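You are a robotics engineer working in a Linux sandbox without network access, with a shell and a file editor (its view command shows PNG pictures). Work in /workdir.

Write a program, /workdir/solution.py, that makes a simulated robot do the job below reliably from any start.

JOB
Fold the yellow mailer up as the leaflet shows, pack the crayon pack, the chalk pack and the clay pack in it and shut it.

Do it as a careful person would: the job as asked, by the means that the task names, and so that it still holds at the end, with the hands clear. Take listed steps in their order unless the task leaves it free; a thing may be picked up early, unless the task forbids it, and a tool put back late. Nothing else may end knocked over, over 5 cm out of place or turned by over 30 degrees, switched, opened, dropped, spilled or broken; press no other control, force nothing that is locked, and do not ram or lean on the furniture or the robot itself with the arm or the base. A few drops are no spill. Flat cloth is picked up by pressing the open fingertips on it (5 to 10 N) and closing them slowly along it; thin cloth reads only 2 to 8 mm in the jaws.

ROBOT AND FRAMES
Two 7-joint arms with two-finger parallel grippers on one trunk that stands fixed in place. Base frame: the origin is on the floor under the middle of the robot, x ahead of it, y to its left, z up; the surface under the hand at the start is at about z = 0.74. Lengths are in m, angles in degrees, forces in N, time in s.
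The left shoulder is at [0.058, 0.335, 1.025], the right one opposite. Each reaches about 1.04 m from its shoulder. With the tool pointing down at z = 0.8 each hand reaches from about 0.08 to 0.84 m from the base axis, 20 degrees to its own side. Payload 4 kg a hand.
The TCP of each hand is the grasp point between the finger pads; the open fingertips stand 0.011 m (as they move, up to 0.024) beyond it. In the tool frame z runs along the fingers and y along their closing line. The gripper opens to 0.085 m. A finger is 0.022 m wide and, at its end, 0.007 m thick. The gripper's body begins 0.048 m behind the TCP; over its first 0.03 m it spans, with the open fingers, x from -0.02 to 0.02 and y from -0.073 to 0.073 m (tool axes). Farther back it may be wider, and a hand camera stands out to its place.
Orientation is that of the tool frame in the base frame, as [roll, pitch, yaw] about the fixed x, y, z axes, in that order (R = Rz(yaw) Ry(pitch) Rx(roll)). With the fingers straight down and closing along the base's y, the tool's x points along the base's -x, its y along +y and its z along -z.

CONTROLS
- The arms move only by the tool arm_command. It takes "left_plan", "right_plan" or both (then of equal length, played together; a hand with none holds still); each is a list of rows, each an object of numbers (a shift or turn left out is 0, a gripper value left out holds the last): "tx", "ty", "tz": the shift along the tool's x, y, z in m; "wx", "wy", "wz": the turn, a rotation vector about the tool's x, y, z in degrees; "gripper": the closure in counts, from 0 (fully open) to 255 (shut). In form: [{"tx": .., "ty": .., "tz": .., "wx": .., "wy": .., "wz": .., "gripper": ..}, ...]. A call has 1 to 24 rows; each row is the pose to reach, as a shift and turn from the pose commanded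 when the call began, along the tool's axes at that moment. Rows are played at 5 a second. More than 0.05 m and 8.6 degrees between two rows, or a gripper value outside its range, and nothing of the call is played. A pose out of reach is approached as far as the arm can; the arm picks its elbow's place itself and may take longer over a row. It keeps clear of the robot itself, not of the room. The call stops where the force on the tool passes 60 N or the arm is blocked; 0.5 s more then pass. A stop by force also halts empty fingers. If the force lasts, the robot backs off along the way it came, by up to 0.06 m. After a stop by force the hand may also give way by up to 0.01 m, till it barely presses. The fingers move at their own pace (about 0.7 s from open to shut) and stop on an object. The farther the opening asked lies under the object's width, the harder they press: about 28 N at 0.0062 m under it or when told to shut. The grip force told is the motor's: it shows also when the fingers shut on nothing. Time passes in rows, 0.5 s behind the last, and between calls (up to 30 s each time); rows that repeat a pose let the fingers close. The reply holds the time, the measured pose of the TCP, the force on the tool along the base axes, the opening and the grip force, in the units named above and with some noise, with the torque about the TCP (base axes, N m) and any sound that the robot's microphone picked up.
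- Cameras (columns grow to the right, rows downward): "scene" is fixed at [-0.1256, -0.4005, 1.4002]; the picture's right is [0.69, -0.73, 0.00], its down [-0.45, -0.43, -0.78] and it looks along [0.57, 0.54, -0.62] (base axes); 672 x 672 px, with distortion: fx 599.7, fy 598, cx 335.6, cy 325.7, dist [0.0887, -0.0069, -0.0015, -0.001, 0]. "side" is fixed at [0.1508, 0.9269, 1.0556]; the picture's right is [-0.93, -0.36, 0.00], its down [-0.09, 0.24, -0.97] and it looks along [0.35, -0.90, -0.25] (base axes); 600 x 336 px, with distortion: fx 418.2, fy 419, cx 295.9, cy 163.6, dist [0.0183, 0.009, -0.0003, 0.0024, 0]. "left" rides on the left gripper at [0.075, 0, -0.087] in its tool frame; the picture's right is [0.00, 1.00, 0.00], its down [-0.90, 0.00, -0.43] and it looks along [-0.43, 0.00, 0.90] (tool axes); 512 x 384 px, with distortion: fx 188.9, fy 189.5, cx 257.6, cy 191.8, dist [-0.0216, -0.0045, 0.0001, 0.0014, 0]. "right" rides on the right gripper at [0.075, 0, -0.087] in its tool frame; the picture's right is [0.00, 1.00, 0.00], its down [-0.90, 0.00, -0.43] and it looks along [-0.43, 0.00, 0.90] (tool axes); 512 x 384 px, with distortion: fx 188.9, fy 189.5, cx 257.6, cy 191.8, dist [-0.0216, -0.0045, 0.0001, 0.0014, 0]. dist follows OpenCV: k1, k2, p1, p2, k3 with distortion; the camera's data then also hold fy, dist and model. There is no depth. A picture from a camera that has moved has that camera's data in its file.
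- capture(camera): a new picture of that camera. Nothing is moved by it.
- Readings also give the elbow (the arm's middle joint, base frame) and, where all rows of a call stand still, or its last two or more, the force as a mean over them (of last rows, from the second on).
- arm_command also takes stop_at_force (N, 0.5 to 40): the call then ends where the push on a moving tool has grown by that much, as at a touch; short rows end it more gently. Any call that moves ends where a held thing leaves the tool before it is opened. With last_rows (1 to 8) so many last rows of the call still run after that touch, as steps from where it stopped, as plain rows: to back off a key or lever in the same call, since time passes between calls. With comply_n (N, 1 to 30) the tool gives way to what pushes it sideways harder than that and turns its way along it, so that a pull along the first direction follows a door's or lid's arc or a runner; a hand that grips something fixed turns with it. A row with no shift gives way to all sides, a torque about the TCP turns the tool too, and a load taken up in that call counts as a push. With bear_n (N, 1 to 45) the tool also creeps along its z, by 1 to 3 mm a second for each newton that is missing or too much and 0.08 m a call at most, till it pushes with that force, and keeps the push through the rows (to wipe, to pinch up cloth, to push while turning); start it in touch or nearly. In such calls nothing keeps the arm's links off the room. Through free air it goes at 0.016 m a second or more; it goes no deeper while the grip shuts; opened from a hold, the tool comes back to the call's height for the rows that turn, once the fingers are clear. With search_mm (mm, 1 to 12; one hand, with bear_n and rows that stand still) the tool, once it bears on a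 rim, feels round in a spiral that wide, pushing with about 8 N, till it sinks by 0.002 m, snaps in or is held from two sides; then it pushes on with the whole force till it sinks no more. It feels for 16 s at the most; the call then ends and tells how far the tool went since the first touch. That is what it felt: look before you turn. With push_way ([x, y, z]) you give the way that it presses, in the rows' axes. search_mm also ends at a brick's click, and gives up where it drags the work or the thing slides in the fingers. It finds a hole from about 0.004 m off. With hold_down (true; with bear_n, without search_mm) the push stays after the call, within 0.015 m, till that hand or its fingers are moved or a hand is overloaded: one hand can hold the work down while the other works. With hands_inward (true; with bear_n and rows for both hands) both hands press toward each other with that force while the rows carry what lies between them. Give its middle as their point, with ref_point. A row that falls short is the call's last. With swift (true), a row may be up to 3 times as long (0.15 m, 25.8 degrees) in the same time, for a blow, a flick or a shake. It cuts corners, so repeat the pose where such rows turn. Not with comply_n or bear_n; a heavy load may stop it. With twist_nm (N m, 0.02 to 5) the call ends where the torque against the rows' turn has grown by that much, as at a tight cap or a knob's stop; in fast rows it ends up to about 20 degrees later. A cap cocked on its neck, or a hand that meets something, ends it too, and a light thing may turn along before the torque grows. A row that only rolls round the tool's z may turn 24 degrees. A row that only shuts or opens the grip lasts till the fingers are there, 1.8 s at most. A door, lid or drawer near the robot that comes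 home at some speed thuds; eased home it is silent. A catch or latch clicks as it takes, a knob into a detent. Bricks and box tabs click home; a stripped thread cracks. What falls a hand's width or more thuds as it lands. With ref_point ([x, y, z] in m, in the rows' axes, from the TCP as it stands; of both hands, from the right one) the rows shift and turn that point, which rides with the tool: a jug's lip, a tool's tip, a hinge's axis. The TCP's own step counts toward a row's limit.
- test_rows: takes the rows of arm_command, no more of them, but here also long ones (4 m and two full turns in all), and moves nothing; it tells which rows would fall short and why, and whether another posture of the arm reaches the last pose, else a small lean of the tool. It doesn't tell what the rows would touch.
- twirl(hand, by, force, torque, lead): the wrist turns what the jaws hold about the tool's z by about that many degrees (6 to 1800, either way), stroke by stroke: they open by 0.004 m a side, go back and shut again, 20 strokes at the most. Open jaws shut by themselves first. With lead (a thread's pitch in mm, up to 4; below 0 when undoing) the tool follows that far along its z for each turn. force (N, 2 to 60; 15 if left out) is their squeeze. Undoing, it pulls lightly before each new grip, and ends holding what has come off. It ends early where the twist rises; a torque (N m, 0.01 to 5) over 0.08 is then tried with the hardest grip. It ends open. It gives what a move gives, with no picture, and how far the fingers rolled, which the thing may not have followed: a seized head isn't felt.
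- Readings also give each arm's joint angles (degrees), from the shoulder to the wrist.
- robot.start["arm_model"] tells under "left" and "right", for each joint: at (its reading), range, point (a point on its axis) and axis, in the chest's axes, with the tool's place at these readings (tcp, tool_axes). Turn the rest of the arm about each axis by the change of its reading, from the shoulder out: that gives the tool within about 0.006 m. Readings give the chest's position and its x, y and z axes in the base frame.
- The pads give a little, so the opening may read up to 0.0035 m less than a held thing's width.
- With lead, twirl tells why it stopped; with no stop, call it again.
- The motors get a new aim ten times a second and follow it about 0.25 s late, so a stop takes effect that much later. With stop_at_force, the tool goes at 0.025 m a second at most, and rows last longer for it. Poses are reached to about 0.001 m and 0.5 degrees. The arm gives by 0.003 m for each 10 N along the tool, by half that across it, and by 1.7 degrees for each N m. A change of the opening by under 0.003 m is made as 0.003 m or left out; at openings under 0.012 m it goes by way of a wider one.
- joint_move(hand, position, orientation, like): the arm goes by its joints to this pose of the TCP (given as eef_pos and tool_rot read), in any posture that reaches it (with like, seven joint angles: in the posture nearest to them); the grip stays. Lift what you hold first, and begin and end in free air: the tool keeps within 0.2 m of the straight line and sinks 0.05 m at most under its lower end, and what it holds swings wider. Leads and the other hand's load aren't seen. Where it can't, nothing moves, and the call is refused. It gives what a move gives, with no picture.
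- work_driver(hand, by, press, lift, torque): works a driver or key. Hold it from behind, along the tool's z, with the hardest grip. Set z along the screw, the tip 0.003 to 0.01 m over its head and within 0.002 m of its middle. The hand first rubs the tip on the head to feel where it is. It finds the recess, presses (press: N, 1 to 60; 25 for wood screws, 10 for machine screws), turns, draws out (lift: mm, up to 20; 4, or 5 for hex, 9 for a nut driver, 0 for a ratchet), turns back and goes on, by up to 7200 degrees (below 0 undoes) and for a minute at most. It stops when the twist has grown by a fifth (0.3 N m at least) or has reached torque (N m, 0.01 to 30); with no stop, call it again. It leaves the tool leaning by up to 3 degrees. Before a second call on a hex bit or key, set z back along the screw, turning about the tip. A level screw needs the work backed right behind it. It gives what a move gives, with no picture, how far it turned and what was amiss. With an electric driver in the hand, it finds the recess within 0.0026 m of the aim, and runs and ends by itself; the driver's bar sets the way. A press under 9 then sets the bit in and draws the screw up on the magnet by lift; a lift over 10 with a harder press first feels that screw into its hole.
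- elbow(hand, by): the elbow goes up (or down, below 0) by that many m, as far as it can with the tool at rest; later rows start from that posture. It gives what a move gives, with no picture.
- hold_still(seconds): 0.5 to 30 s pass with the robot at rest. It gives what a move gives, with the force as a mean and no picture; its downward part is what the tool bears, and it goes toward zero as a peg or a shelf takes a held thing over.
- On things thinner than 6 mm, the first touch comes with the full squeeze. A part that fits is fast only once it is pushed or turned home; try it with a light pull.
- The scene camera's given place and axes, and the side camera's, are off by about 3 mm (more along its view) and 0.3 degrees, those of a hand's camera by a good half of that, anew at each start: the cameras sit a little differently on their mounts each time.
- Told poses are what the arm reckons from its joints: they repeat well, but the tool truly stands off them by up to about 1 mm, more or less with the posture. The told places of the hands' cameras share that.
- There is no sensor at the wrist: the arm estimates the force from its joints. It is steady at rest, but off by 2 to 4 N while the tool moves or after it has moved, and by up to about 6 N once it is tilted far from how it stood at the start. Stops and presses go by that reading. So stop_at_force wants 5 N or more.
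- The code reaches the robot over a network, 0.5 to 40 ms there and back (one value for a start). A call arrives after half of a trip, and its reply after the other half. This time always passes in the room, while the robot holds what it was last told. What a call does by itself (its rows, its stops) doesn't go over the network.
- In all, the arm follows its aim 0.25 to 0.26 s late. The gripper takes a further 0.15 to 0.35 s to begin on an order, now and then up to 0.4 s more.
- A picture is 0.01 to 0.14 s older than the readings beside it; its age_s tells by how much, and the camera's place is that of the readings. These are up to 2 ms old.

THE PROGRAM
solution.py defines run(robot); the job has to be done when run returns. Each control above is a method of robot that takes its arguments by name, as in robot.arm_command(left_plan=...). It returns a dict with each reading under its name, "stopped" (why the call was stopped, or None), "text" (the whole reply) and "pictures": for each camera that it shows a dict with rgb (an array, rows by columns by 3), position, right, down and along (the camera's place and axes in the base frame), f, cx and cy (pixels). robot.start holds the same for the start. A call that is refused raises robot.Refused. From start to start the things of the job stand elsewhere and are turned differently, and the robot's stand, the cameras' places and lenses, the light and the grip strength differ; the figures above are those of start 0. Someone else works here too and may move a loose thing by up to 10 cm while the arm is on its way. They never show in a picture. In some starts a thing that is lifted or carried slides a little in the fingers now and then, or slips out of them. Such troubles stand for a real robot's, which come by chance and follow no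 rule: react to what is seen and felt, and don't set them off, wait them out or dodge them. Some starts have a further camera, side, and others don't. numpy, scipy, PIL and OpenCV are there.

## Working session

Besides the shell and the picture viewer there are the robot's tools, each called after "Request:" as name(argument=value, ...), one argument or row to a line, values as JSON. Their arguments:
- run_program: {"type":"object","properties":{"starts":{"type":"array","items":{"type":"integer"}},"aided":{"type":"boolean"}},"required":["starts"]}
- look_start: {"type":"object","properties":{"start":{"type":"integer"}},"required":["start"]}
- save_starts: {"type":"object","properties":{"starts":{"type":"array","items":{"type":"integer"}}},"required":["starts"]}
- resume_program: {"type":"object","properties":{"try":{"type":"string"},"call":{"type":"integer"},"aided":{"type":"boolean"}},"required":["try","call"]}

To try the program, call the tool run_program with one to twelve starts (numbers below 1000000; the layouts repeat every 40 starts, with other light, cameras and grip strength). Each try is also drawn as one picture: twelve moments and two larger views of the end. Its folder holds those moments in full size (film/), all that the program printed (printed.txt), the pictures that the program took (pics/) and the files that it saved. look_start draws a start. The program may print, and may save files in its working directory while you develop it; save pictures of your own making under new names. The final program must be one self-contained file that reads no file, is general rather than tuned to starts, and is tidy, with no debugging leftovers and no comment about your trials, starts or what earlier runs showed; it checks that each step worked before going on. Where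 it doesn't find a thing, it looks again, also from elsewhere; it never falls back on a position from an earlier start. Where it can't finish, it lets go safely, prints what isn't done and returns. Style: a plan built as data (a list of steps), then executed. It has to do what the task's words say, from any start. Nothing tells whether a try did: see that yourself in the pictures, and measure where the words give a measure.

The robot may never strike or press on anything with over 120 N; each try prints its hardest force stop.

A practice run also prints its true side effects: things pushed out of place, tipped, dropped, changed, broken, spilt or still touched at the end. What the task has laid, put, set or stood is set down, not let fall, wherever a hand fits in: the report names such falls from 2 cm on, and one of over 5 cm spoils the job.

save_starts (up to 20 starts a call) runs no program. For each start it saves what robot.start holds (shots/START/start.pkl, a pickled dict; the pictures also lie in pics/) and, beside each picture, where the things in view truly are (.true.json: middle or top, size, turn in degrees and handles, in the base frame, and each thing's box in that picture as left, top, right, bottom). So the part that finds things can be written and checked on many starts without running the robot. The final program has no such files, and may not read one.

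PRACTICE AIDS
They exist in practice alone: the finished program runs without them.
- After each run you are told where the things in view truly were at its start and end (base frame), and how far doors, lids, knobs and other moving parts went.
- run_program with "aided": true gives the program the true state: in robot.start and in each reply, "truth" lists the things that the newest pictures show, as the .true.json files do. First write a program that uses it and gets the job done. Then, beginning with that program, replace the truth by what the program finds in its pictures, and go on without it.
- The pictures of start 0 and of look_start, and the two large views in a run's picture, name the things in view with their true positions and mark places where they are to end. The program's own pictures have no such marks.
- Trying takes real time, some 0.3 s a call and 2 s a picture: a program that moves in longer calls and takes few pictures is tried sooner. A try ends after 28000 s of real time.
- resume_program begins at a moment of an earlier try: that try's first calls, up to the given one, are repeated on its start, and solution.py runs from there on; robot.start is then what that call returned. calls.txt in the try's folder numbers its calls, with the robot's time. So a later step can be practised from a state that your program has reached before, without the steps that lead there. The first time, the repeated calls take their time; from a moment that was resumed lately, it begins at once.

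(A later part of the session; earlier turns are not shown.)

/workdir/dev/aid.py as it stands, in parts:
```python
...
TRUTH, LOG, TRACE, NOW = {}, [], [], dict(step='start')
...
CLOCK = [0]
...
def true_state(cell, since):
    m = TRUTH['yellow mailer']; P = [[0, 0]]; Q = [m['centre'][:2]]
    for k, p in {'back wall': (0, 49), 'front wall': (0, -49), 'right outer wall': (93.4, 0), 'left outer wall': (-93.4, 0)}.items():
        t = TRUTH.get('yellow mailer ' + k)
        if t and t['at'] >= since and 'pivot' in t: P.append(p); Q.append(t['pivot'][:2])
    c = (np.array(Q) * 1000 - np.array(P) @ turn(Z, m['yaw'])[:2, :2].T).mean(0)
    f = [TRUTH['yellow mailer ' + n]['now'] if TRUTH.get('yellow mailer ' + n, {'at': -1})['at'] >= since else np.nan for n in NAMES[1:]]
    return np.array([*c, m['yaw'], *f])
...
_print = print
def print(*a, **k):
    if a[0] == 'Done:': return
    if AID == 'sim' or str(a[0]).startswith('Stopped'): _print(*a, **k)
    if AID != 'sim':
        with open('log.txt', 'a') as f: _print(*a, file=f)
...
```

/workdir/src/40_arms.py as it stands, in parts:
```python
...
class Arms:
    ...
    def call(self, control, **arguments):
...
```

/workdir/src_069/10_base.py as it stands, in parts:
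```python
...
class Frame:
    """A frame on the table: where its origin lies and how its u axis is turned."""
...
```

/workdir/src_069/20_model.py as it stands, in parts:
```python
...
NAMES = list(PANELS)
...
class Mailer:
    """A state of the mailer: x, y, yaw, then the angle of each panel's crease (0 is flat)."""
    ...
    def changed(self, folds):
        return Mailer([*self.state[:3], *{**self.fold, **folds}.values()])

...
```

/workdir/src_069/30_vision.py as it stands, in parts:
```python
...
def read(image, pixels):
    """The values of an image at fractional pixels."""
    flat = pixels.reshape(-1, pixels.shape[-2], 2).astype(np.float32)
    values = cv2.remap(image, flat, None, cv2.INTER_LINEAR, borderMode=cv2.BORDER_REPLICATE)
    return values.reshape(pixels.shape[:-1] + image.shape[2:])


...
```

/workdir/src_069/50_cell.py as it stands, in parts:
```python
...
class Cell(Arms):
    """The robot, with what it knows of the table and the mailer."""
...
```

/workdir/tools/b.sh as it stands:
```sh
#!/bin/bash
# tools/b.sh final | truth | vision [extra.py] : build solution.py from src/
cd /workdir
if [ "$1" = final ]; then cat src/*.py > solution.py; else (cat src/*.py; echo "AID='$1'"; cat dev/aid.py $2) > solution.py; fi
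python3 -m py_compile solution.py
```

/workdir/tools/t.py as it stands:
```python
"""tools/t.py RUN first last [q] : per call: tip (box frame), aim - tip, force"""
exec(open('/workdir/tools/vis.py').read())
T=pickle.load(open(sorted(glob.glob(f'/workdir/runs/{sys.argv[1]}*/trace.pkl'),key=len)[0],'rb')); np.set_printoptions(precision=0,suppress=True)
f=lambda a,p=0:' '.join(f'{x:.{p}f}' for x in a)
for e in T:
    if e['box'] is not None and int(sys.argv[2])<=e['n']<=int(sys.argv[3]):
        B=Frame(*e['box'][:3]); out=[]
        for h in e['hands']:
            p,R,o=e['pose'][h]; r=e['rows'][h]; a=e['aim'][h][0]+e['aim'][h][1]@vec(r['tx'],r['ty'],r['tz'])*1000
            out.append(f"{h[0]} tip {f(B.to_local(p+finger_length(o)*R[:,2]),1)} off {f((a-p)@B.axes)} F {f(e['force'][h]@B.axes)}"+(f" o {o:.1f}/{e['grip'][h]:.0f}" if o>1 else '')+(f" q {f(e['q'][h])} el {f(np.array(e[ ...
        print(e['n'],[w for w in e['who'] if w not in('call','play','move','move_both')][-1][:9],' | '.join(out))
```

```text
truly, at the end (base frame, m): yellow mailer middle [0.463, 0.132, 0.741], turned -95.0 degrees; crayon pack middle [0.471, 0.181, 0.751], turned -8.0 degrees; yellow mailer inside top [0.467, 0.132, 0.743], turned -95.0 degrees; chalk pack middle [0.46, 0.083, 0.751], turned -6.0 degrees; clay pack middle [0.465, 0.133, 0.751], turned -5.0 degrees; yellow mailer left wall top middle [0.471, 0.222, 0.8], turned to 94.0 degrees (shut 90.0, open 0.0); yellow mailer right wall top middle [0.456, 0.042, 0.8], turned to 94.1 degrees (shut 90.0, open 0.0); yellow mailer left lid wing middle [0.471, 0.212, 0.777], turned to 93.7 degrees (shut 90.0, open 0.0); yellow mailer right lid wing middle [0.458, 0.052, 0.777], turned to 93.4 degrees (shut 90.0, open 0.0); yellow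 mailer left outer wall middle [0.471, 0.225, 0.771], turned to 89.6 degrees (shut 90.0, open 0.0); yellow mailer left front ear middle [0.443, 0.224, 0.77], turned to 89.4 degrees (shut 90.0, open 0.0); yellow mailer left inner wall middle [0.47, 0.218, 0.771], turned to 85.3 degrees (shut 90.0, open 0.0); yellow mailer right outer wall middle [0.456, 0.039, 0.771], turned to 89.6 degrees (shut 90.0, open 0.0); yellow mailer right front ear middle [0.428, 0.045, 0.77], turned to 89.4 degrees (shut 90.0, open 0.0); yellow mailer right inner wall middle [0.456, 0.046, 0.771], turned to 85.2 degrees (shut 90.0, open 0.0); yellow mailer left back ear middle [0.498, 0.22, 0.769], turned to 89.4 degrees (shut 90.0, open 0.0)
truly, parts that move: yellow mailer left outer wall turns from 90 (shut) to 0 (open) degrees: -0 at the start, -0.1 to 90.4 on the way, 89.6 at the end; yellow mailer left back ear turns from 90 (shut) to 0 (open) degrees: 0 at the start, -15.1 to 172 on the way, 89.4 at the end; yellow mailer left wall top turns from 90 (shut) to 0 (open) degrees: -0 at the start, -0 to 107.3 on the way, 94 at the end; yellow mailer left inner wall turns from 90 (shut) to 0 (open) degrees: -0 at the start, -0.1 to 107.9 on the way, 85.3 at the end; yellow mailer left front ear turns from 90 (shut) to 0 (open) degrees: -0 at the start, -26.2 to 172 on the way, 89.4 at the end; yellow mailer left lid wing turns from 90 (shut) to 0 (open) degrees: 0 at the start, 0 to 172 on the way, 93.7 at the end; yellow mailer back wall turns from 90 (shut) to 0 (open) degrees: -0 at the start, -0 to 144.6 on the way, 91.3 at the end; yellow mailer front wall turns from 90 (shut) to 0 (open) degrees: 0 at the start, 0 to 146.8 on the way, 89.1 at the end
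Done: lay the blank straight
Done: crease the right inner wall
Done: crease the left inner wall
Done: crease the tuck flap
Done: bring the front wall onto the table
Done: crease the front wall
Done: fold the front wall up
Done: bring the tuck flap within reach
Done: fold the back wall up
Done: bring the sides within reach
Done: fold the right front ear in
Done: fold the right back ear in
Done: fold the left front ear in
Done: fold the left back ear in
Done: push the walls upright
Done: roll the right side over
Done: lock the right side
Done: roll the left side over
Done: lock the left side
Done: press the sides' tops flat
Done: turn the wrists back
Done: bring the box near the packs
Done: fold the right wing in
Done: fold the left wing in
Done: pack the crayon pack
Done: push the crayon pack aside
Done: pack the chalk pack
Done: push the chalk pack aside
Done: pack the clay pack
Done: turn the wrists back
Done: fold the tuck flap
Done: shut the lid

start 171: the program ran to its end; ended at 718 s after 482 calls; force stops 0; side effects: none; picture: runs/075_start171/film.png
truly, at the start (base frame, m): yellow mailer middle [0.4, 0.11, 0.741], turned -116.0 degrees; crayon pack middle [0.414, -0.206, 0.753], turned -94.0 degrees; yellow mailer inside top [0.404, 0.109, 0.743], turned -116.0 degrees; chalk pack middle [0.493, -0.217, 0.753], turned -103.0 degrees; clay pack middle [0.572, -0.229, 0.753], turned -95.0 degrees; art goods tray middle [0.493, -0.217, 0.747], turned -98.0 degrees; green plug middle [0.577, -0.377, 0.746], turned -90.0 degrees; green plug middle [0.577, -0.403, 0.746], turned -90.0 degrees; yellow mailer back wall middle [0.471, 0.076, 0.741], turned to -0.0 degrees (shut 90.0, open 0.0); blue plug middle [0.577, -0.437, 0.746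], turned -90.0 degrees; yellow mailer right lid wing middle [0.494, -0.051, 0.741], turned to 0.0 degrees (shut 90.0, open 0.0); yellow mailer lid middle [0.54, 0.042, 0.741], turned to -0.0 degrees (shut 90.0, open 0.0); yellow mailer left back ear middle [0.518, 0.177, 0.741], turned to 0.0 degrees (shut 90.0, open 0.0); yellow mailer right back ear middle [0.421, -0.023, 0.741], turned to 0.0 degrees (shut 90.0, open 0.0); blue plug middle [0.577, -0.463, 0.746], turned -90.0 degrees; yellow mailer left outer wall middle [0.454, 0.221, 0.741], turned to -0.0 degrees (shut 90.0, open 0.0)
truly, at the end (base frame, m): yellow mailer middle [0.467, 0.132, 0.741], turned -95.0 degrees; crayon pack middle [0.475, 0.179, 0.751], turned -5.0 degrees; yellow mailer inside top [0.471, 0.132, 0.743], turned -95.0 degrees; chalk pack middle [0.466, 0.082, 0.751], turned -6.0 degrees; clay pack middle [0.468, 0.132, 0.751], turned -5.0 degrees; yellow mailer right wall top middle [0.46, 0.042, 0.8], turned to 94.0 degrees (shut 90.0, open 0.0); yellow mailer left wall top middle [0.475, 0.222, 0.8], turned to 94.3 degrees (shut 90.0, open 0.0); yellow mailer right lid wing middle [0.462, 0.052, 0.777], turned to 93.2 degrees (shut 90.0, open 0.0); yellow mailer left lid wing middle [0.476, 0.213, 0.777], turned to 93.4 degrees (shut 90.0, open 0.0); yellow mailer right outer wall middle [0.459, 0.039, 0.771], turned to 89.6 degrees (shut 90.0, open 0.0); yellow mailer left outer wall middle [0.475, 0.225, 0.771], turned to 89.6 degrees (shut 90.0, open 0.0); yellow mailer right front ear middle [0.432, 0.045, 0.77], turned to 89.4 degrees (shut 90.0, open 0.0); yellow mailer right inner wall middle [0.46, 0.046, 0.771], turned to 85.3 degrees (shut 90.0, open 0.0); yellow mailer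 left front ear middle [0.447, 0.224, 0.77], turned to 89.4 degrees (shut 90.0, open 0.0); yellow mailer left inner wall middle [0.475, 0.218, 0.771], turned to 85.0 degrees (shut 90.0, open 0.0); yellow mailer right back ear middle [0.486, 0.04, 0.769], turned to 89.4 degrees (shut 90.0, open 0.0)
truly, parts that move: yellow mailer back wall turns from 90 (shut) to 0 (open) degrees: -0 at the start, -0 to 144.7 on the way, 91.3 at the end; yellow mailer right lid wing turns from 90 (shut) to 0 (open) degrees: 0 at the start, 0 to 172 on the way, 93.2 at the end; yellow mailer lid turns from 90 (shut) to 0 (open) degrees: -0 at the start, -11.9 to 91.5 on the way, 91.5 at the end; yellow mailer left back ear turns from 90 (shut) to 0 (open) degrees: 0 at the start, -15.2 to 172 on the way, 89.4 at the end; yellow mailer right back ear turns from 90 (shut) to 0 (open) degrees: 0 at the start, -15.3 to 172 on the way, 89.4 at the end; yellow mailer left outer wall turns from 90 (shut) to 0 (open) degrees: -0 at the start, -0.1 to 90.4 on the way, 89.6 at the end; yellow mailer left inner wall turns from 90 (shut) to 0 (open) degrees: -0 at the start, -0.1 to 99.3 on the way, 85 at the end; yellow mailer left wall top turns from 90 (shut) to 0 (open) degrees: -0 at the start, -0 to 108.3 on the way, 94.3 at the end
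Done: lay the blank straight
Done: crease the right inner wall
Done: crease the left inner wall
Done: crease the tuck flap
Done: bring the front wall onto the table
Done: crease the front wall
Done: fold the front wall up
Done: bring the tuck flap within reach
Done: fold the back wall up
Done: bring the sides within reach
Done: fold the right front ear in
Done: fold the right back ear in
Done: fold the left front ear in
Done: fold the left back ear in
Done: push the walls upright
Done: roll the right side over
Done: lock the right side
Done: roll the left side over
Done: lock the left side
Done: press the sides' tops flat
Done: turn the wrists back
Done: bring the box near the packs
Done: fold the right wing in
Done: fold the left wing in
Done: pack the crayon pack
Done: push the crayon pack aside
Done: pack the chalk pack
Done: push the chalk pack aside
Done: pack the clay pack
Done: turn the wrists back
Done: fold the tuck flap
Done: shut the lid

start 192: the program ran to its end; ended at 374 s after 236 calls; force stops 0; side effects: none; picture: runs/075_start192/film.png
truly, at the start (base frame, m): yellow mailer middle [0.321, 0.157, 0.741], turned -91.0 degrees; crayon pack middle [0.309, -0.165, 0.753], turned -81.0 degrees; yellow mailer inside top [0.325, 0.157, 0.743], turned -91.0 degrees; chalk pack middle [0.389, -0.158, 0.753], turned -90.0 degrees; clay pack middle [0.469, -0.151, 0.753], turned -82.0 degrees; yellow mailer tuck flap middle [0.549, 0.153, 0.741], turned to -0.0 degrees (shut 90.0, open 0.0); yellow mailer lid middle [0.476, 0.155, 0.741], turned to -0.0 degrees (shut 90.0, open 0.0); mailer leaflet middle [0.728, 0.193, 0.873], turned -102.0 degrees; yellow mailer left lid wing middle [0.478, 0.258, 0.741], turned to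 0.0 degrees (shut 90.0, open 0.0); green plug middle [0.477, -0.327, 0.746], turned -90.0 degrees; yellow mailer back wall middle [0.399, 0.156, 0.741], turned to -0.0 degrees (shut 90.0, open 0.0); yellow mailer right lid wing middle [0.474, 0.051, 0.741], turned to 0.0 degrees (shut 90.0, open 0.0); green plug middle [0.477, -0.353, 0.746], turned -90.0 degrees; yellow mailer left back ear middle [0.399, 0.267, 0.741], turned to 0.0 degrees (shut 90.0, open 0.0); art goods tray middle [0.389, -0.158, 0.747], turned -85.0 degrees; blue plug middle [0.477, -0.387, 0.746], turned -90.0 degrees
truly, at the end (base frame, m): yellow mailer middle [0.411, 0.2, 0.742], turned -94.0 degrees; crayon pack middle [0.309, -0.165, 0.753], turned -81.0 degrees; yellow mailer inside top [0.415, 0.199, 0.743], turned -94.0 degrees; chalk pack middle [0.389, -0.158, 0.753], turned -90.0 degrees; clay pack middle [0.469, -0.151, 0.753], turned -82.0 degrees; yellow mailer left front ear middle [0.36, 0.315, 0.768], turned to -9.7 degrees (shut 90.0, open 0.0); yellow mailer right front ear middle [0.343, 0.094, 0.768], turned to -9.7 degrees (shut 90.0, open 0.0); yellow mailer left inner wall middle [0.425, 0.385, 0.753], turned to 22.7 degrees (shut 90.0, open 0.0); yellow mailer right inner wall middle [0.397, 0.015, 0.754], turned to 23.4 degrees (shut 90.0, open 0.0); yellow mailer left wall top middle [0.423, 0.355, 0.742], turned to 0.7 degrees (shut 90.0, open 0.0); yellow mailer left outer wall middle [0.42, 0.322, 0.742], turned to 0.0 degrees (shut 90.0, open 0.0); yellow mailer right wall top middle [0.399, 0.044, 0.742], turned to 1.2 degrees (shut 90.0, open 0.0); yellow mailer right outer wall middle [0.402, 0.077, 0.742], turned to -0.0 degrees (shut 90.0, open 0.0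); yellow mailer tuck flap middle [0.587, 0.187, 0.838], turned to 30.9 degrees (shut 90.0, open 0.0); yellow mailer left lid wing middle [0.558, 0.292, 0.778], turned to -0.0 degrees (shut 90.0, open 0.0); yellow mailer front wall middle [0.355, 0.204, 0.77], turned to 74.5 degrees (shut 90.0, open 0.0)
truly, parts that move: yellow mailer tuck flap turns from 90 (shut) to 0 (open) degrees: -0 at the start, -0 to 64 on the way, 30.9 at the end; yellow mailer lid turns from 90 (shut) to 0 (open) degrees: -0 at the start, -0 to 87.3 on the way, 47.4 at the end; yellow mailer left lid wing turns from 90 (shut) to 0 (open) degrees: 0 at the start, 0 to 0.1 on the way, -0 at the end; yellow mailer back wall turns from 90 (shut) to 0 (open) degrees: -0 at the start, -0 to 12.2 on the way, 0.8 at the end; yellow mailer right lid wing turns from 90 (shut) to 0 (open) degrees: 0 at the start, 0 to 0.3 on the way, 0.3 at the end; yellow mailer left back ear turns from 90 (shut) to 0 (open) degrees: 0 at the start, 0 to 0 on the way, 0 at the end; yellow mailer left wall top turns from 90 (shut) to 0 (open) degrees: -0 at the start, -0 to 11.8 on the way, 0.7 at the end; yellow mailer left outer wall turns from 90 (shut) to 0 (open) degrees: -0 at the start, -0.1 to -0 on the way, 0 at the end
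Done: lay the blank straight
Done: crease the right inner wall
Done: crease the left inner wall
Done: crease the tuck flap
Done: bring the front wall onto the table
Done: crease the front wall
Done: fold the front wall up
Done: bring the tuck flap within reach
Stopped: 'fold the back wall up' didn't work in 5 attempts. Not done: fold the back wall up; bring the sides within reach; fold the right front ear in; fold the right back ear in; fold the left front ear in; fold the left back ear in; push the walls upright; roll the right side over; lock the right side; roll the left side over; lock the left side; press the sides' tops flat; turn the wrists back; bring the box near the packs; fold the right wing in; fold the left wing in; pack the crayon pack; push the crayon pack aside; pack the chalk pack; push the chalk pack aside; pack the clay pack; turn the wrists back; fold the tuck flap; shut the lid.
```

```bash
cd /workdir; cp solution.py solution_075.py; cp -r src src_075; cat src/60*; ls runs/075_start192/pics | grep png | tr '\n' ' '
```

```text
# ---------------------------------------------------------------- finding and placing the blank

def survey(cell):
    """Find the flat blank, correct the cameras' mounts on it by looking from two sides, and map the table."""
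    slack = np.pad(vec(10, 10, 5), (0, len(NAMES) - 1))
    pictures = []
    for hand in HANDS:
        cell.take_posture(hand, 1030)
    for x, y in ((450, 180), (380, 180), (480, 330), (480, 0)):
        cell.hover(Frame(x, y, -90), 0, 270)
        pictures += [cell.capture(hand) for hand in HANDS]
        guess = search_pose(Mailer([x - 40, y, -90, *slack[3:]]), pictures[-2:], 280, 180)
        blank, quality = fit(guess, pictures[-2:], slack)
        if quality > 0.6:
            break
    else:
        raise Trouble("no flat yellow blank is to be seen")
    over = Frame(blank.frame.x, blank.frame.y, WORK_YAW)
    for spin in (0, 179):
        cell.hover(over, 80, 260, spin)
        pictures += [cell.capture(hand) for hand in HANDS]
    cell.hover(over, 80, 260)
    blank, quality = fit(blank, pictures, slack, mount_slack=2.0)
    if quality < 0.8:
        raise Trouble("the pictures of the blank don't agree")
    cell.mailer, cell.table = blank, TableMap(pictures)
    cell.mounts = {picture.hand: picture.mount for picture in pictures}


SIDE_ROOM = [(s * u, v, 0) for s in SIDE for u, v in ((222, -50), (222, 50), (266, -30), (266, 20), (140, 100))]
FLAT_ROOM = SIDE_ROOM + [(-65, 260, 0), (65, 260, 0), (-138, 185, 0), (138, 185, 0)]
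TUCK_ROOM = FLAT_ROOM + [(-30, 290, 0), (5, 290, 0)]
BOX_ROOM = [(s * 135, v, 0) for s in SIDE for v in (-60, 0, 60, 130)]
Berth = namedtuple("Berth", "room front low high")
# room: points that must be free; front: the least way from the floor's middle to the table's edge;
# low, high: the corners of the area in which both arms reach well.
FOR_CREASING = Berth(TUCK_ROOM, 90, (375, 190), (450, 240))
FOR_FRONT = Berth(FLAT_ROOM, 131, (395, 190), (520, 240))
FOR_BACK = Berth(TUCK_ROOM, 70, (380, 190), (450, 240))
FOR_SIDES = Berth(SIDE_ROOM, 70, (430, 195), (470, 240))
FOR_PACKING = Berth(BOX_ROOM, 70, (450, 110), (485, 150))


def berth_cost(cell, berth, places, yaw, spare):
    points = Frame(0, 0, yaw).to_base(berth.room)[:, :2] + places[:, None]
    lack = np.maximum(spare - cell.table.gap(points), 0).max(1)
    lack += np.maximum(cell.table.edge + berth.front + spare - places[:, 0], 0)
    outside = places - np.clip(places, np.add(berth.low, spare), np.subtract(berth.high, spare))
    return lack + 0.2 * np.linalg.norm(outside, axis=1)


def best_place(cell, berth):
    places = np.mgrid[300:600:2, 100:400:2].reshape(2, -1).T
    middle = np.add(berth.low, berth.high) / 2
    return places[(berth_cost(cell, berth, places, WORK_YAW, spare=8)
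                   + 0.01 * np.linalg.norm(places - middle, axis=1)).argmin()]


def lies_in(cell, berth, leeway=1):
    box = cell.box
    here, there = (berth_cost(cell, berth, np.array([place]), yaw, spare=0)[0]
                   for place, yaw in (((box.x, box.y), box.yaw), (best_place(cell, berth), WORK_YAW)))
    return here < there + 2 * leeway and abs(wrap(box.yaw - WORK_YAW)) < 2 + leeway


def drag(cell, berth):
    """Press on the card with both hands and slide it to its berth. The card lags behind the fingers,
    so they go a little farther."""
    if cell.fold["back wall"] < 45:
        grips = {"left": ((-60, 170), UPRIGHT), "right": ((125, 0), UPRIGHT)}
    elif cell.fold["left outer wall"] < 10 and cell.fold["right outer wall"] < 10:
        grips = {hand: ((s * 130, -12), lean(s * 18, -3)) for s, hand in SIDE.items()}
    else:
        return shift_box(cell, berth)

    def at(frame, z):
        return {hand: frame.low([*spot, z], axes) for hand, (spot, axes) in grips.items()}

    def lead_hands(*stations, step=40):
        cell.move_both({hand: [station[hand] for station in stations] for hand in HANDS}, step)

    start = cell.mailer.state[:3]
    way = np.append(best_place(cell, berth) - start[:2], wrap(WORK_YAW - start[2]))
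    shares = np.linspace(0, 1, int(max(np.linalg.norm(way[:2]) / 10, abs(way[2]) / 3.3)) + 3)
    frames = [Frame(*start + share * way * (1.15, 1.15, 1.2)) for share in shares]
    lead_hands(at(frames[0], 130), at(frames[0], 10))
    lead_hands(at(frames[0], -1.6), step=6)
    lead_hands(*[at(frame, -1.6) for frame in frames[1:]])
    lead_hands(at(frames[-1], 10), step=8)
    lead_hands(at(frames[-1], 130))
    cell.mailer = cell.mailer.moved(*start + way)


def shift_box(cell, berth):
    """Take the standing box by its front wall and slide it to its berth."""
    start, goal, wall = cell.box, Frame(*best_place(cell, berth), WORK_YAW), cell.fold["front wall"]
    axes = lean(0, min(wall, 90) - 90, -90)

    def at(frame, radius, opening):
        return frame.tip(vec(32, -49, HALF_CARD) + radius * raised(-V, min(wall, 90)), axes, opening)

    cell.move("left", start.tip([-260, -25, 290], UPRIGHT))
    cell.move("right", start.tip([110, -40, 270], axes, 26), at(start, 130, 26), at(start, 75, 26))
    cell.move("right", at(start, 42, 26), *[at(start, 42, 0)] * 6, step=12)
    cell.move("right", *[at(goal, 42, 0)] * 2, step=10)
    cell.mailer = cell.mailer.moved(goal.x, goal.y, goal.yaw)
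    cell.move("right", *[at(goal, 42, 26)] * 5, at(goal, 75, 26), step=12)
    cell.move("right", at(goal, 130, 26), goal.tip([110, -40, 270], axes))


# ---------------------------------------------------------------- creasing flat flaps

def lift_edge(cell, hand, hinge, out, length, spot, holder_axes, push, angle):
    """No finger fits under a flat flap. So one hand holds the card down at spot, while the other pushes
    on the flap's cut edge and takes it up by friction, till the crease keeps a bend."""
    box, holder, hinge = cell.box, "left" if hand == "right" else "right", vec(*hinge, 0)
    half = 11 if out[1] else 7

    def edge_at(point):
        return box.tip(point + half * out, UPRIGHT)

    def pressure(bend):
        return (cell.felt(hand) - unloaded) @ raised(out, bend)

    edge, above = hinge + length * out, box.low([*spot, 60], holder_axes)
    cell.move_both({hand: [edge_at(edge + 8 * out + 60 * Z)], holder: [above]})
    cell.move(hand, edge_at(edge + 8 * out + 10 * Z))
    release = cell.hold(holder, spot, holder_axes, min(46, 2 * push), 10)
    unloaded, held = cell.felt(hand), cell.aim[holder]
    braced = held._replace(place=held.place + box.axes @ give(holder_axes, 0.55 * push * out))
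    cell.move(hand, edge_at(edge + 8 * out - 1.5 * Z), edge_at(edge - 2 * Z), step=6)
    aim = edge + give(UPRIGHT, -push * out) - (3 + 6 * max(0, out[1])) * Z
    cell.move_both({hand: [edge_at(aim)], holder: [braced]}, step=4)
    for _ in range(3):
        if pressure(0) > push - 2:
            break
        aim -= give(UPRIGHT, min(6, push - pressure(0)) * out)
        cell.move(hand, edge_at(aim))
    bend, kept = 0, True
    for _ in range(12):
        stride, more = min(6 if bend < 16 else 12, angle - bend), np.clip(0.6 * (push - pressure(bend)), -4, 4)
        way = []
        for to in np.linspace(bend, bend + stride, int(np.ceil(stride / 3)) + 1)[1:]:
            swing = raised(out, to) - raised(out, bend)
            way.append(aim + length * swing + give(UPRIGHT, -push * swing - more * raised(out, to)))
        cell.move(hand, *map(edge_at, way))
        aim, edge = way[-1], box.to_local(cell.fingertips(hand)) - half * out
        bend = max(0, np.degrees(np.arctan2(edge[2], (edge - hinge) @ out)))
        kept = pressure(bend) > push / 3
        if bend > angle - 3 or not kept:
            break
    cell.move_both({hand: [edge_at(edge)], holder: [held]}, step=6)
    beyond = hinge + (length + 14) * out
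    cell.move(hand, edge_at(edge + 8 * out - 3 * Z), edge_at(beyond + (edge[2] + (-6 if kept else 2)) * Z),
              edge_at(beyond + 70 * Z), step=20)
    cell.move(holder, *release, above)


def lift_side(cell, s):
    lift_edge(cell, SIDE[s], (s * 156, 0), s * U, 60.7, (s * 132, 0), lean(-s * 30), 16 + cell.attempts, 54)


def lift_tuck(cell):
    lift_edge(cell, "left", (-12, 202.5), V, 54, (10, 180), lean(38), 25 + cell.attempts, 50)


def lift_front(cell):
    lift_edge(cell, "right", (24, -49), -V, 58.5, (20, 2), lean(-24, 28), 29 + cell.attempts, 44)


# ---------------------------------------------------------------- front wall, back wall and ears

def fold_front(cell):
    """Slip under the creased front wall, raise it and push it far over the floor."""
    box, holder_axes, axes = cell.box, lean(-22, 28), lean(20, -8)

    def at(angle, radius, dz=0):
        return box.tip(vec(40, -49, HALF_CARD + dz) + radius * raised(-V, angle) - lead(axes, V - 0.5 * Z), axes)

    cell.move_both({"left": [box.low([12, 2, 60], holder_axes)], "right": [box.low([40, -135, 70], axes)]})
    release = cell.hold("left", (12, 2), holder_axes, 40, 10, brace=-4 * V)
    cell.move("right", at(17, 72, -13))
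    cell.move("right", at(17, 62, -13), at(17, 52, -13), at(24, 52, -14), at(31, 52, -15), at(40, 53, -16),
              at(50, 53, -16), at(60, 54, -15), at(70, 54, -13), at(80, 55, -11), step=10)
    cell.move("right", *[at(angle, 47) for angle in (90, 100, 110, 120, 130, 140, 148, 155, 160, 160)])
    cell.move("right", *[at(angle, 47) for angle in range(150, 55, -10)], at(60, 70, 30))
    cell.move("left", *release, box.low([12, 2, 90], holder_axes))


def fold_back(cell):
    """Raise back wall, lid and tuck flap as one lever by the flap's edge, in two strokes, so that the
    lid's crease isn't bent; then push the wall itself far over the floor."""
    box, holder_axes, tilted = cell.box, lean(35), lean(0, 18)

    def at(angle, radius, dz=0, dv=0, axes=UPRIGHT):
        return box.tip(vec(55, 49 + dv, dz) + radius * raised(V, angle) - 11 * axes[:, 0], axes)

    cell.move_both({"left": [box.tip([-60, 200, 200], UPRIGHT)], "right": [box.low([138, 2, 40], holder_axes)]})
    release = cell.hold("right", (138, 2), holder_axes, 35, 40)
    cell.move("left", at(4.5, 216, 100), at(4.5, 216, 10))
    cell.move("left", at(4.5, 214, -15), at(4.5, 202, -15), *[at(a, 201, -15) for a in (8, 12, 16, 20)], step=8)
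    cell.move("left", *[at(a, 201, -15) for a in range(24, 57, 4)])
    cell.move("left", *[at(a, 201, -15) for a in range(50, 25, -6)], at(22, 215, -15), at(22, 228, -15))
    cell.move("left", at(21, 215, -68, 8.5), at(21, 201, -68, 8.5), step=15)
    cell.move("left", *[at(a, 201, -68 + (a - 21) * 0.08, 8.5) for a in np.linspace(21, 85, 15)[1:]])
    cell.move("left", *[at(a, 138) for a in range(85, 128, 7)])
    cell.move("left", at(126, 110), at(126, 80, axes=tilted), at(126, 52, axes=tilted), step=15)
    cell.move("left", *[at(a, 52, axes=tilted) for a in (138, 138, 147, 147, 153, 153, 153)], step=5)
    cell.move("left", *[at(a, 52, axes=tilted) for a in range(145, 119, -8)], at(110, 70, axes=tilted),
              *[at(a, 105, axes=tilted) for a in range(100, 59, -8)], step=20)
    cell.move("right", *release, box.low([170, 0, 120], UPRIGHT))
    cell.move("left", box.low([0, 150, 270], UPRIGHT))


def fold_ear(cell, s, wall):
    """Sweep an ear round its hinge till it nearly meets its wall."""
    box, hand, back = cell.box, SIDE[s], wall == "back"
    out, upright = (V if back else -V), cell.fold[f"{wall} wall"]
    hinge, inward = s * 90 * U + 49 * out + HALF_CARD * Z + 15 * raised(out, upright), raised(out, upright + 90)
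    # How the wrist leans outward and back as the ear's angle grows.
    angles, outward, backward = zip(*([(0, 50, 12), (35, 48, 2), (70, 38, -12), (110, 30, -16), (170, 26, -18)]
                                      if back else [(0, 28, -15), (90, 28, -5), (170, 26, 0)]))

    def at(angle, radius=36, dz=0, deeper=0):
        along, push = s * cos(angle) * U + sin(angle) * inward, -s * sin(angle) * U + cos(angle) * inward
        spin = np.interp(angle, [35, 110], [12, 0]) if back and s < 0 else 0
        axes = lean(s * np.interp(angle, angles, outward), np.interp(angle, angles, backward), spin)
        point = hinge + radius * along - push * (thickness(axes, push) + HALF_CARD - deeper)
        return box.tip([*point[:2], np.interp(angle, [0, 90, 180], [16, 19, 16]) + dz], axes)

    release = cell.hold_floor(s, box.low([s * 170, -70, 130], lean(s * 25)), v=0, tilt=10)
    if back:
        cell.move(hand, at(-10, 80, 90, -12), at(-10, 70, 15, -14), at(-10, 38, 0, -14))
    else:
        cell.move(hand, at(-10, 35, 90, -48), at(-10, 35, 0, -44), at(-10, 35, 0, -12))
    cell.move(hand, *[at(a, deeper=np.interp(a, [0, 120, 180], [0, 2, 4])) for a in [*range(-10, 181, 10), 180, 180]])
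    cell.move(hand, *[at(a) for a in range(165, 69, -15)], at(70, 40, 10, -4), at(70, 70, 90, -4))
    cell.move(SIDE[-s], *release)


000_left.png 000_right.png 000_scene.png 000_side.png 005_left.png 006_right.png 008_left.png 009_right.png 013_left.png 014_right.png 019_left.png 020_right.png 029_left.png 030_right.png 039_left.png 040_right.png 063_left.png 064_right.png 089_left.png 090_right.png 115_left.png 116_right.png 140_left.png 141_right.png 155_left.png 156_right.png 178_left.png 179_right.png 201_left.png 202_right.png 223_left.png 224_right.png 246_left.png 247_right.png 268_left.png 269_right.png 
```

View /workdir/runs/075_start192/film.png

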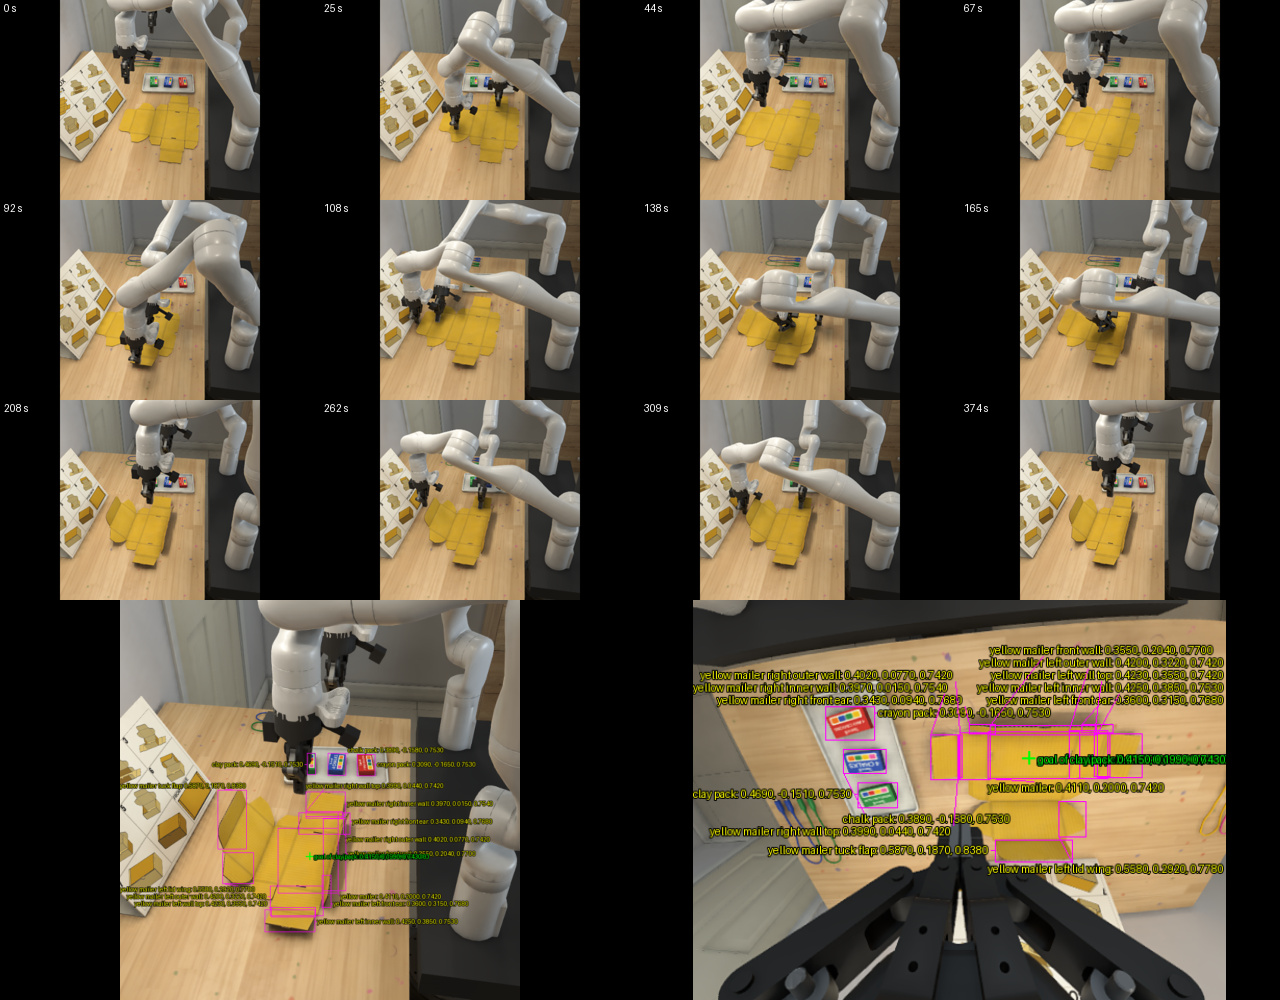

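```bash
cd /workdir; grep -h "tuck\|back wall up" runs/073_start152/log.txt runs/071_start152/log.txt runs/070_start152/log.txt | grep -v "ear in\|lock\|roll" | cut -c1-170; python3 - <<'E'
import glob,re
out=[]
for f in sorted(glob.glob('/workdir/runs/06[68]*/log.txt')+glob.glob('/workdir/runs/07[013]*/log.txt')):
    t=open(f).read()
    m=re.findall(r'crease the tuck flap:.*?tuck=(\d+).*?\| q\S+ \[[^\]]*\](.*)',t); b=re.findall(r'fold the back wall up: \[[^\]]*\](.*?)\|',t)
    out.append(f.split('/')[3][-7:].replace('tart','')+':'+','.join(x[0] for x in m)+'>'+';'.join(re.sub(r' ?(bw=|lid=|tuck=)',lambda k:k[1][0],' '.join(re.findall(r'(?:bw|lid|tuck)=\d+',x))) for x in b))
print(' '.join(out))
E
python3 tools/t.py 073_start152 78 104 | grep -v "^.* call2 r tip [0-9.-]* [0-9.-]* [0-9.-]* off [^|]*$" | cut -c1-130
```

```text
[88 108s F39] crease the tuck flap: [410.8 209.1 -94. ] tuck=30 | q0.97 [-0.5  0.3  0.2] 
[139 178s F10] bring the tuck flap within reach: [421. 213. -96.] rfe=-11 riw=24 lfe=-11 | q0.97 [-0.1 -0.1  0.4] 
[158 215s F38] fold the back wall up: [420.7 212.2 -96. ] bw=76 riw=24 | q0.93 [-0.   0.4  0.4] 
[88 109s F37] crease the tuck flap: [409.  206.1 -94. ] tuck=21 riw=24 | q0.98 [-0.7  0.3  0.4] 
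[139 180s F10] bring the tuck flap within reach: [419.8 212.2 -96. ] rfe=-10 riw=24 | q0.97 [-0.4  0.3  0.3] 
[158 218s F41] fold the back wall up: [419.4 212.  -96. ] bw=76 rbe=-4 riw=24 lbe=-4 liw=22 | q0.94 [-0.   0.4  0.4] 
[97 119s F39] crease the tuck flap: [414.3 208.1 -94. ] tuck=32 | q0.98 [-0.2 -0.3  0.4] 
[152 205s F42] fold the back wall up: [413.9 208.  -94. ] bw=76 rfe=-11 riw=22 lfe=-11 lbe=-3 liw=23 | q0.94 [ 0.  -0.1  0.4] 
[335 511s F33] press the sides' tops flat: [449.7 217.  -96. ] fw=90 bw=90 lid=-1 tuck=29 lfe=90 llw=0 liw=85 | q0.86 [-1.1  0.3 -0.2] 
[347 522s F2] turn the wrists back: [449.8 217.  -96. ] tuck=29 | q0.87 [-1.5  0.2 -0.2] 
[352 544s F2] turn the wrists back: [449.8 217.  -96. ] tuck=29 | q0.84 [-1.7  1.  -0.2] 
100:21>b77 107:20>b76t21 110:20>b76 113:21>b76t22 119:21>b77 s80:22>b76t22 s82:21>b77 s84:20>b77 s88:21>b77t22 s95:19>b77 s96:20>b76 s97:21>b77t22 101:19>b77 102:21>b77 103:21>b77t22 104:19>b76 105:20>b77 107:21>b76t22 110:21>b76 s84:22>b76 s98:21>b77 s99:18>b76t19 152:32>b76 154:29>b77t29 101:19>b76 103:20>b77t21 105:22>b76 152:21>b76 s84:20>b76t22 s98:21>b77 101:19>b77 105:19>b76 152:30>b76 s84:18>b77 s98:19>b77
78 call2 l tip -14.2 262.9 10.5 off 2 -13 -5 F -1 23 1
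79 call2 l tip -14.1 261.4 16.5 off 2 -13 -7 F -1 25 3
80 call2 l tip -14.2 257.1 27.1 off 2 -13 -8 F -2 23 7
81 call2 l tip -14.1 250.0 36.9 off 2 -11 -11 F -2 19 11
82 call2 l tip -12.2 236.2 29.7 off 0 -2 -2 F -1 6 3
83 call2 l tip -12.7 236.9 29.2 off 0 -1 1 F -1 4 1 | r tip 10.1 178.5 4.6 off 7 -4 -25 F 1 -4 31
84 call2 l tip -11.6 281.1 69.6 off -0 0 0 F -1 1 -0
86 call2 l tip -149.8 71.5 259.3 off 0 -0 1 F 0 2 0 | r tip 150.9 68.9 259.0 off -1 0 1 F -0 0 0
89 call2 l tip -60.1 169.8 10.7 off 0 0 -1 F -1 2 -1 | r tip 125.2 0.7 9.0 off -0 -1 1 F -1 -0 -0
90 call2 l tip -60.7 170.3 2.6 off 1 -0 -4 F -2 -1 8 | r tip 125.6 1.0 2.5 off -1 -1 -4 F 3 -0 10
91 call2 l tip -60.0 223.7 2.6 off 0 0 -4 F -1 -3 7 | r tip 118.6 47.4 2.4 off 2 2 -4 F -1 -4 8
92 call2 l tip -60.0 223.9 10.6 off 0 -0 -1 F 0 0 2 | r tip 120.8 49.3 9.0 off -0 -0 1 F -0 1 -1
93 call2 l tip -59.9 223.7 128.9 off -0 0 1 F 0 1 1 | r tip 121.0 49.1 128.8 off -0 0 1 F -0 0 -1
94 call2 l tip -150.6 70.6 260.0 off 1 -1 0 F -1 2 1 | r tip 149.6 69.4 258.8 off 0 0 1 F -1 -0 -1
97 call2 l tip 19.8 2.0 67.9 off 0 -0 -0 F -1 -1 3 | r tip 24.5 -126.9 58.1 off -0 0 2 F -2 0 1
99 call2 l tip 19.5 1.6 15.7 off 0 0 -1 F -1 1 3
100 call2 l tip 18.4 3.6 7.7 off -4 5 -17 F 1 -15 39
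101 call2 l tip 18.4 3.3 7.4 off -5 -4 -19 F 3 0 41
102 call2 l tip 18.4 3.3 7.3 off -3 -5 -23 F 1 1 47
104 call2 l tip 18.5 3.3 7.1 off -4 -15 -21 F 7 16 39 | r tip 23.3 -118.0 -0.1 off 1 20 -3 F 6 -24 11
```

```bash
cd /workdir; grep -n capture runs/075_start192/calls.txt | awk '{printf "%s@%s ", $1,$2}' | sed 's/[0-9]*://g'; echo; python3 tools/t.py 073_start152 143 156 | cut -c1-70;  python3 tools/t.py 073_start98 140 162 | cut -c1-70
```

```text
4@6.2 5@6.3 7@9.3 8@9.3 11@15.1 12@15.1 16@22.0 17@22.1 24@33.4 25@33.5 32@43.8 33@43.9 52@67.2 53@67.3 74@94.0 75@94.1 96@120.1 97@120.2 117@147.2 118@147.3 130@168.1 131@168.2 149@208.1 150@208.1 169@248.5 170@248.5 189@289.1 190@289.1 209@327.7 210@327.8 229@366.9 230@367.0 
143 call2 r tip 138.8 1.6 4.1 off 6 -3 -18 F 0 -3 36
144 call2 l tip 54.7 275.4 27.0 off 0 -0 -0 F -2 1 2
145 call2 l tip 55.1 249.3 53.8 off -0 -0 -0 F -2 2 -1
146 call2 l tip 54.6 172.7 152.1 off 0 -0 -0 F 0 3 -0
147 call2 l tip 54.8 270.3 70.1 off 0 1 0 F -2 -0 2
148 call2 l tip 54.1 255.6 3.9 off 1 0 0 F -1 2 1
149 call2 l tip 55.0 85.6 137.6 off 0 0 -0 F -0 3 1
150 call2 l tip 54.5 -23.3 111.0 off 1 0 -1 F 1 3 3
151 call2 l tip 54.2 29.2 39.6 off 1 -0 -1 F 0 2 3
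152 call2 l tip 54.2 18.1 28.4 off 1 -5 -8 F -4 7 16
153 call2 l tip 54.9 111.7 87.5 off 0 0 0 F -2 -0 2
154 call2 r tip 168.9 -0.3 118.9 off 1 0 1 F -0 -0 -1
155 call2 l tip -0.2 150.2 270.9 off 0 -0 -1 F -0 -0 -1
156 call2 l tip -149.5 -26.1 289.8 off -0 -1 0 F -1 2 0 | r tip 149.9 
140 call2 r tip 138.4 2.4 10.4 off -0 -0 1 F -1 1 -3
141 call2 r tip 139.9 3.9 3.6 off 4 -2 -11 F -2 -1 19
142 call2 r tip 140.0 3.8 3.7 off 7 -4 -21 F -0 -2 38
143 call2 r tip 140.0 3.8 3.6 off 6 -5 -17 F -0 1 32
144 call2 l tip 54.8 274.1 26.7 off 0 1 0 F -2 -0 2
145 call2 l tip 54.7 249.0 53.9 off 0 -0 -0 F -0 -0 -2
146 call2 l tip 54.8 172.0 152.4 off 0 0 -1 F -0 2 2
147 call2 l tip 55.1 270.0 70.4 off -0 1 0 F 1 0 1
148 call2 l tip 54.9 257.0 5.4 off -0 -1 -1 F 2 3 1
149 call2 l tip 54.6 85.3 137.9 off 0 1 -1 F -2 2 -1
150 call2 l tip 54.8 -22.9 111.3 off 0 -0 -1 F -1 2 1
151 call2 l tip 54.4 28.8 39.4 off 1 0 -1 F -2 -0 5
152 call2 l tip 54.4 18.5 28.9 off 1 -5 -9 F -3 9 16
153 call2 l tip 54.9 110.7 87.5 off 0 1 0 F 1 -1 3
154 call2 r tip 170.6 0.3 119.1 off -1 -0 1 F -2 1 -1
155 call2 l tip -0.7 150.1 270.6 off 1 -0 -1 F 1 0 -1
156 call2 l tip -149.5 -26.6 291.0 off -0 -0 -1 F -1 0 1 | r tip 149.8
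159 call2 l tip -130.3 -12.6 13.3 off 0 0 -1 F 2 -1 -0 | r tip 131.0 -
160 call2 l tip -130.5 -12.6 3.5 off 1 1 -2 F -1 -1 8 | r tip 129.8 -1
161 call2 l tip -130.6 52.0 3.6 off 0 2 -2 F -2 -5 6 | r tip 128.9 56.
162 call2 l tip -130.7 53.0 13.0 off 0 1 -0 F 2 -0 0 | r tip 130.5 59.
```

```bash
cd /workdir; cat > v/x4.py <<'E'
def run(robot):
    cell = Cell(robot); cell.call('capture', camera='scene'); cell.call('capture', camera='side'); cell.call('capture', camera='left')
    t = true_state(cell, 0); t = np.nan_to_num(t); t[:2] += DV * Frame(*t[:3]).axes[:2, 1]; cell.mailer = Mailer(t)
    out = []
    def state():
        cell.call('capture', camera='side'); cell.call('capture', camera='left'); return '/'.join(f"{TRUTH['yellow mailer ' + n]['now']:.0f}" for n in ('back wall', 'lid', 'tuck flap'))
    mv = cell.move
    def move(hand, *way, **k):
        mv(hand, *way, **k)
        if hand == 'left' and len(out) < 8: out.append(state())
    out.append(state()); cell.move = move
    TEST(cell); _print(DV, ' '.join(out), 'end', state())
E
(cat v/x4.py; echo "DV=0; TEST=fold_back") > v/x5.py; tools/b.sh vision v/x5.py
```

```text
(no output)
```

Request:
resume_program(
  try="075_start192",
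  call=131,
  aided=true,
)

```text
start 192: the program crashed; ended at 168 s after 5 calls; force stops 0; side effects: none; picture: runs/076_start192/film.png
truly, at the start (base frame, m): yellow mailer middle [0.321, 0.157, 0.741], turned -91.0 degrees; crayon pack middle [0.309, -0.165, 0.753], turned -81.0 degrees; yellow mailer inside top [0.325, 0.157, 0.743], turned -91.0 degrees; chalk pack middle [0.389, -0.158, 0.753], turned -90.0 degrees; clay pack middle [0.469, -0.151, 0.753], turned -82.0 degrees; yellow mailer tuck flap middle [0.549, 0.153, 0.741], turned to -0.0 degrees (shut 90.0, open 0.0); yellow mailer lid middle [0.476, 0.155, 0.741], turned to -0.0 degrees (shut 90.0, open 0.0); mailer leaflet middle [0.728, 0.193, 0.873], turned -102.0 degrees; yellow mailer left lid wing middle [0.478, 0.258, 0.741], turned to 0.0 degrees (shut 90.0, open 0.0); green plug middle [0.477, -0.327, 0.746], turned -90.0 degrees; yellow mailer back wall middle [0.399, 0.156, 0.741], turned to -0.0 degrees (shut 90.0, open 0.0); yellow mailer right lid wing middle [0.474, 0.051, 0.741], turned to 0.0 degrees (shut 90.0, open 0.0); green plug middle [0.477, -0.353, 0.746], turned -90.0 degrees; yellow mailer left back ear middle [0.399, 0.267, 0.741], turned to 0.0 degrees (shut 90.0, open 0.0); art goods tray middle [0.389, -0.158, 0.747], turned -85.0 degrees; blue plug middle [0.477, -0.387, 0.746], turned -90.0 degrees
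truly, at the end (base frame, m): yellow mailer middle [0.413, 0.203, 0.742], turned -94.0 degrees; crayon pack middle [0.309, -0.165, 0.753], turned -81.0 degrees; yellow mailer inside top [0.417, 0.202, 0.743], turned -94.0 degrees; chalk pack middle [0.389, -0.158, 0.753], turned -90.0 degrees; clay pack middle [0.469, -0.151, 0.753], turned -82.0 degrees; yellow mailer right inner wall middle [0.401, 0.018, 0.754], turned to 23.4 degrees (shut 90.0, open 0.0); yellow mailer left inner wall middle [0.426, 0.388, 0.753], turned to 22.8 degrees (shut 90.0, open 0.0); yellow mailer left back ear middle [0.498, 0.308, 0.742], turned to 0.0 degrees (shut 90.0, open 0.0); yellow mailer right back ear middle [0.483, 0.087, 0.742], turned to 0.1 degrees (shut 90.0, open 0.0); yellow mailer right front ear middle [0.346, 0.096, 0.768], turned to -9.8 degrees (shut 90.0, open 0.0); yellow mailer right wall top middle [0.403, 0.047, 0.742], turned to 1.1 degrees (shut 90.0, open 0.0); yellow mailer left front ear middle [0.361, 0.317, 0.768], turned to -9.8 degrees (shut 90.0, open 0.0); yellow mailer right outer wall middle [0.405, 0.08, 0.742], turned to 0.0 degrees (shut 90.0, open 0.0); yellow mailer left wall top middle [0.424, 0.358, 0.742], turned to 0.8 degrees (shut 90.0, open 0.0); yellow mailer left outer wall middle [0.422, 0.325, 0.742], turned to 0.0 degrees (shut 90.0, open 0.0); yellow mailer left lid wing middle [0.575, 0.295, 0.742], turned to 0.1 degrees (shut 90.0, open 0.0)
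truly, parts that move: yellow mailer tuck flap turns from 90 (shut) to 0 (open) degrees: -0 at the start, -0 to 64 on the way, 30.8 at the end; yellow mailer lid turns from 90 (shut) to 0 (open) degrees: -0 at the start, -0 to -0 on the way, -0 at the end; yellow mailer left lid wing turns from 90 (shut) to 0 (open) degrees: 0 at the start, 0 to 0.1 on the way, 0.1 at the end; yellow mailer back wall turns from 90 (shut) to 0 (open) degrees: -0 at the start, -0 to -0 on the way, 0 at the end; yellow mailer right lid wing turns from 90 (shut) to 0 (open) degrees: 0 at the start, 0 to 0.3 on the way, 0.3 at the end; yellow mailer left back ear turns from 90 (shut) to 0 (open) degrees: 0 at the start, 0 to 0 on the way, 0 at the end; yellow mailer left wall top turns from 90 (shut) to 0 (open) degrees: -0 at the start, -0 to 11.8 on the way, 0.8 at the end; yellow mailer left outer wall turns from 90 (shut) to 0 (open) degrees: -0 at the start, -0.1 to -0 on the way, 0 at the end
Traceback (most recent call last):
  File "solution.py", line 1642, in run
    out.append(state()); cell.move = move
               ~~~~~^^
  File "solution.py", line 1637, in state
    cell.call('capture', camera='side'); cell.call('capture', camera='left'); return '/'.join(f"{TRUTH['yellow mailer ' + n]['now']:.0f}" for n in ('back wall', 'lid', 'tuck flap'))
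                                                                                     ~~~~~~~~^^^^^^^^^^^^^^^^^^^^^^^^^^^^^^^^^^^^^^^^^^^^^^^^^^^^^^^^^^^^^^^^^^^^^^^^^^^^^^^^^^^^^^^^
  File "solution.py", line 1637, in <genexpr>
    cell.call('capture', camera='side'); cell.call('capture', camera='left'); return '/'.join(f"{TRUTH['yellow mailer ' + n]['now']:.0f}" for n in ('back wall', 'lid', 'tuck flap'))
                                                                                                 ~~~~~^^^^^^^^^^^^^^^^^^^^^^
KeyError: 'yellow mailer back wall'
```

```bash
cd /workdir; python3 - <<'E'
s=open('/workdir/v/x4.py').read()
s=s.replace("""cell.call('capture', camera='side'); cell.call('capture', camera='left'); return '/'.join(f"{TRUTH['yellow mailer ' + n]['now']:.0f}" for n in ('back wall', 'lid', 'tuck flap'))""",
"""t0 = CLOCK[0]; [cell.call('capture', camera=c) for c in ('scene', 'side', 'left')]; t = true_state(cell, t0); return '/'.join(f"{t[2 + NAMES.index(n)]:.0f}" for n in ('back wall', 'lid', 'tuck flap'))""")
s=s.replace("cell.mailer = Mailer(t)","cell.mailer = Mailer(t).changed({'tuck flap': TUCK})")
open('/workdir/v/x4.py','w').write(s)
E
(cat v/x4.py; echo "DV=0; TUCK=31; TEST=fold_back") > v/x5.py; tools/b.sh vision v/x5.py
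```

```text
(no output)
```

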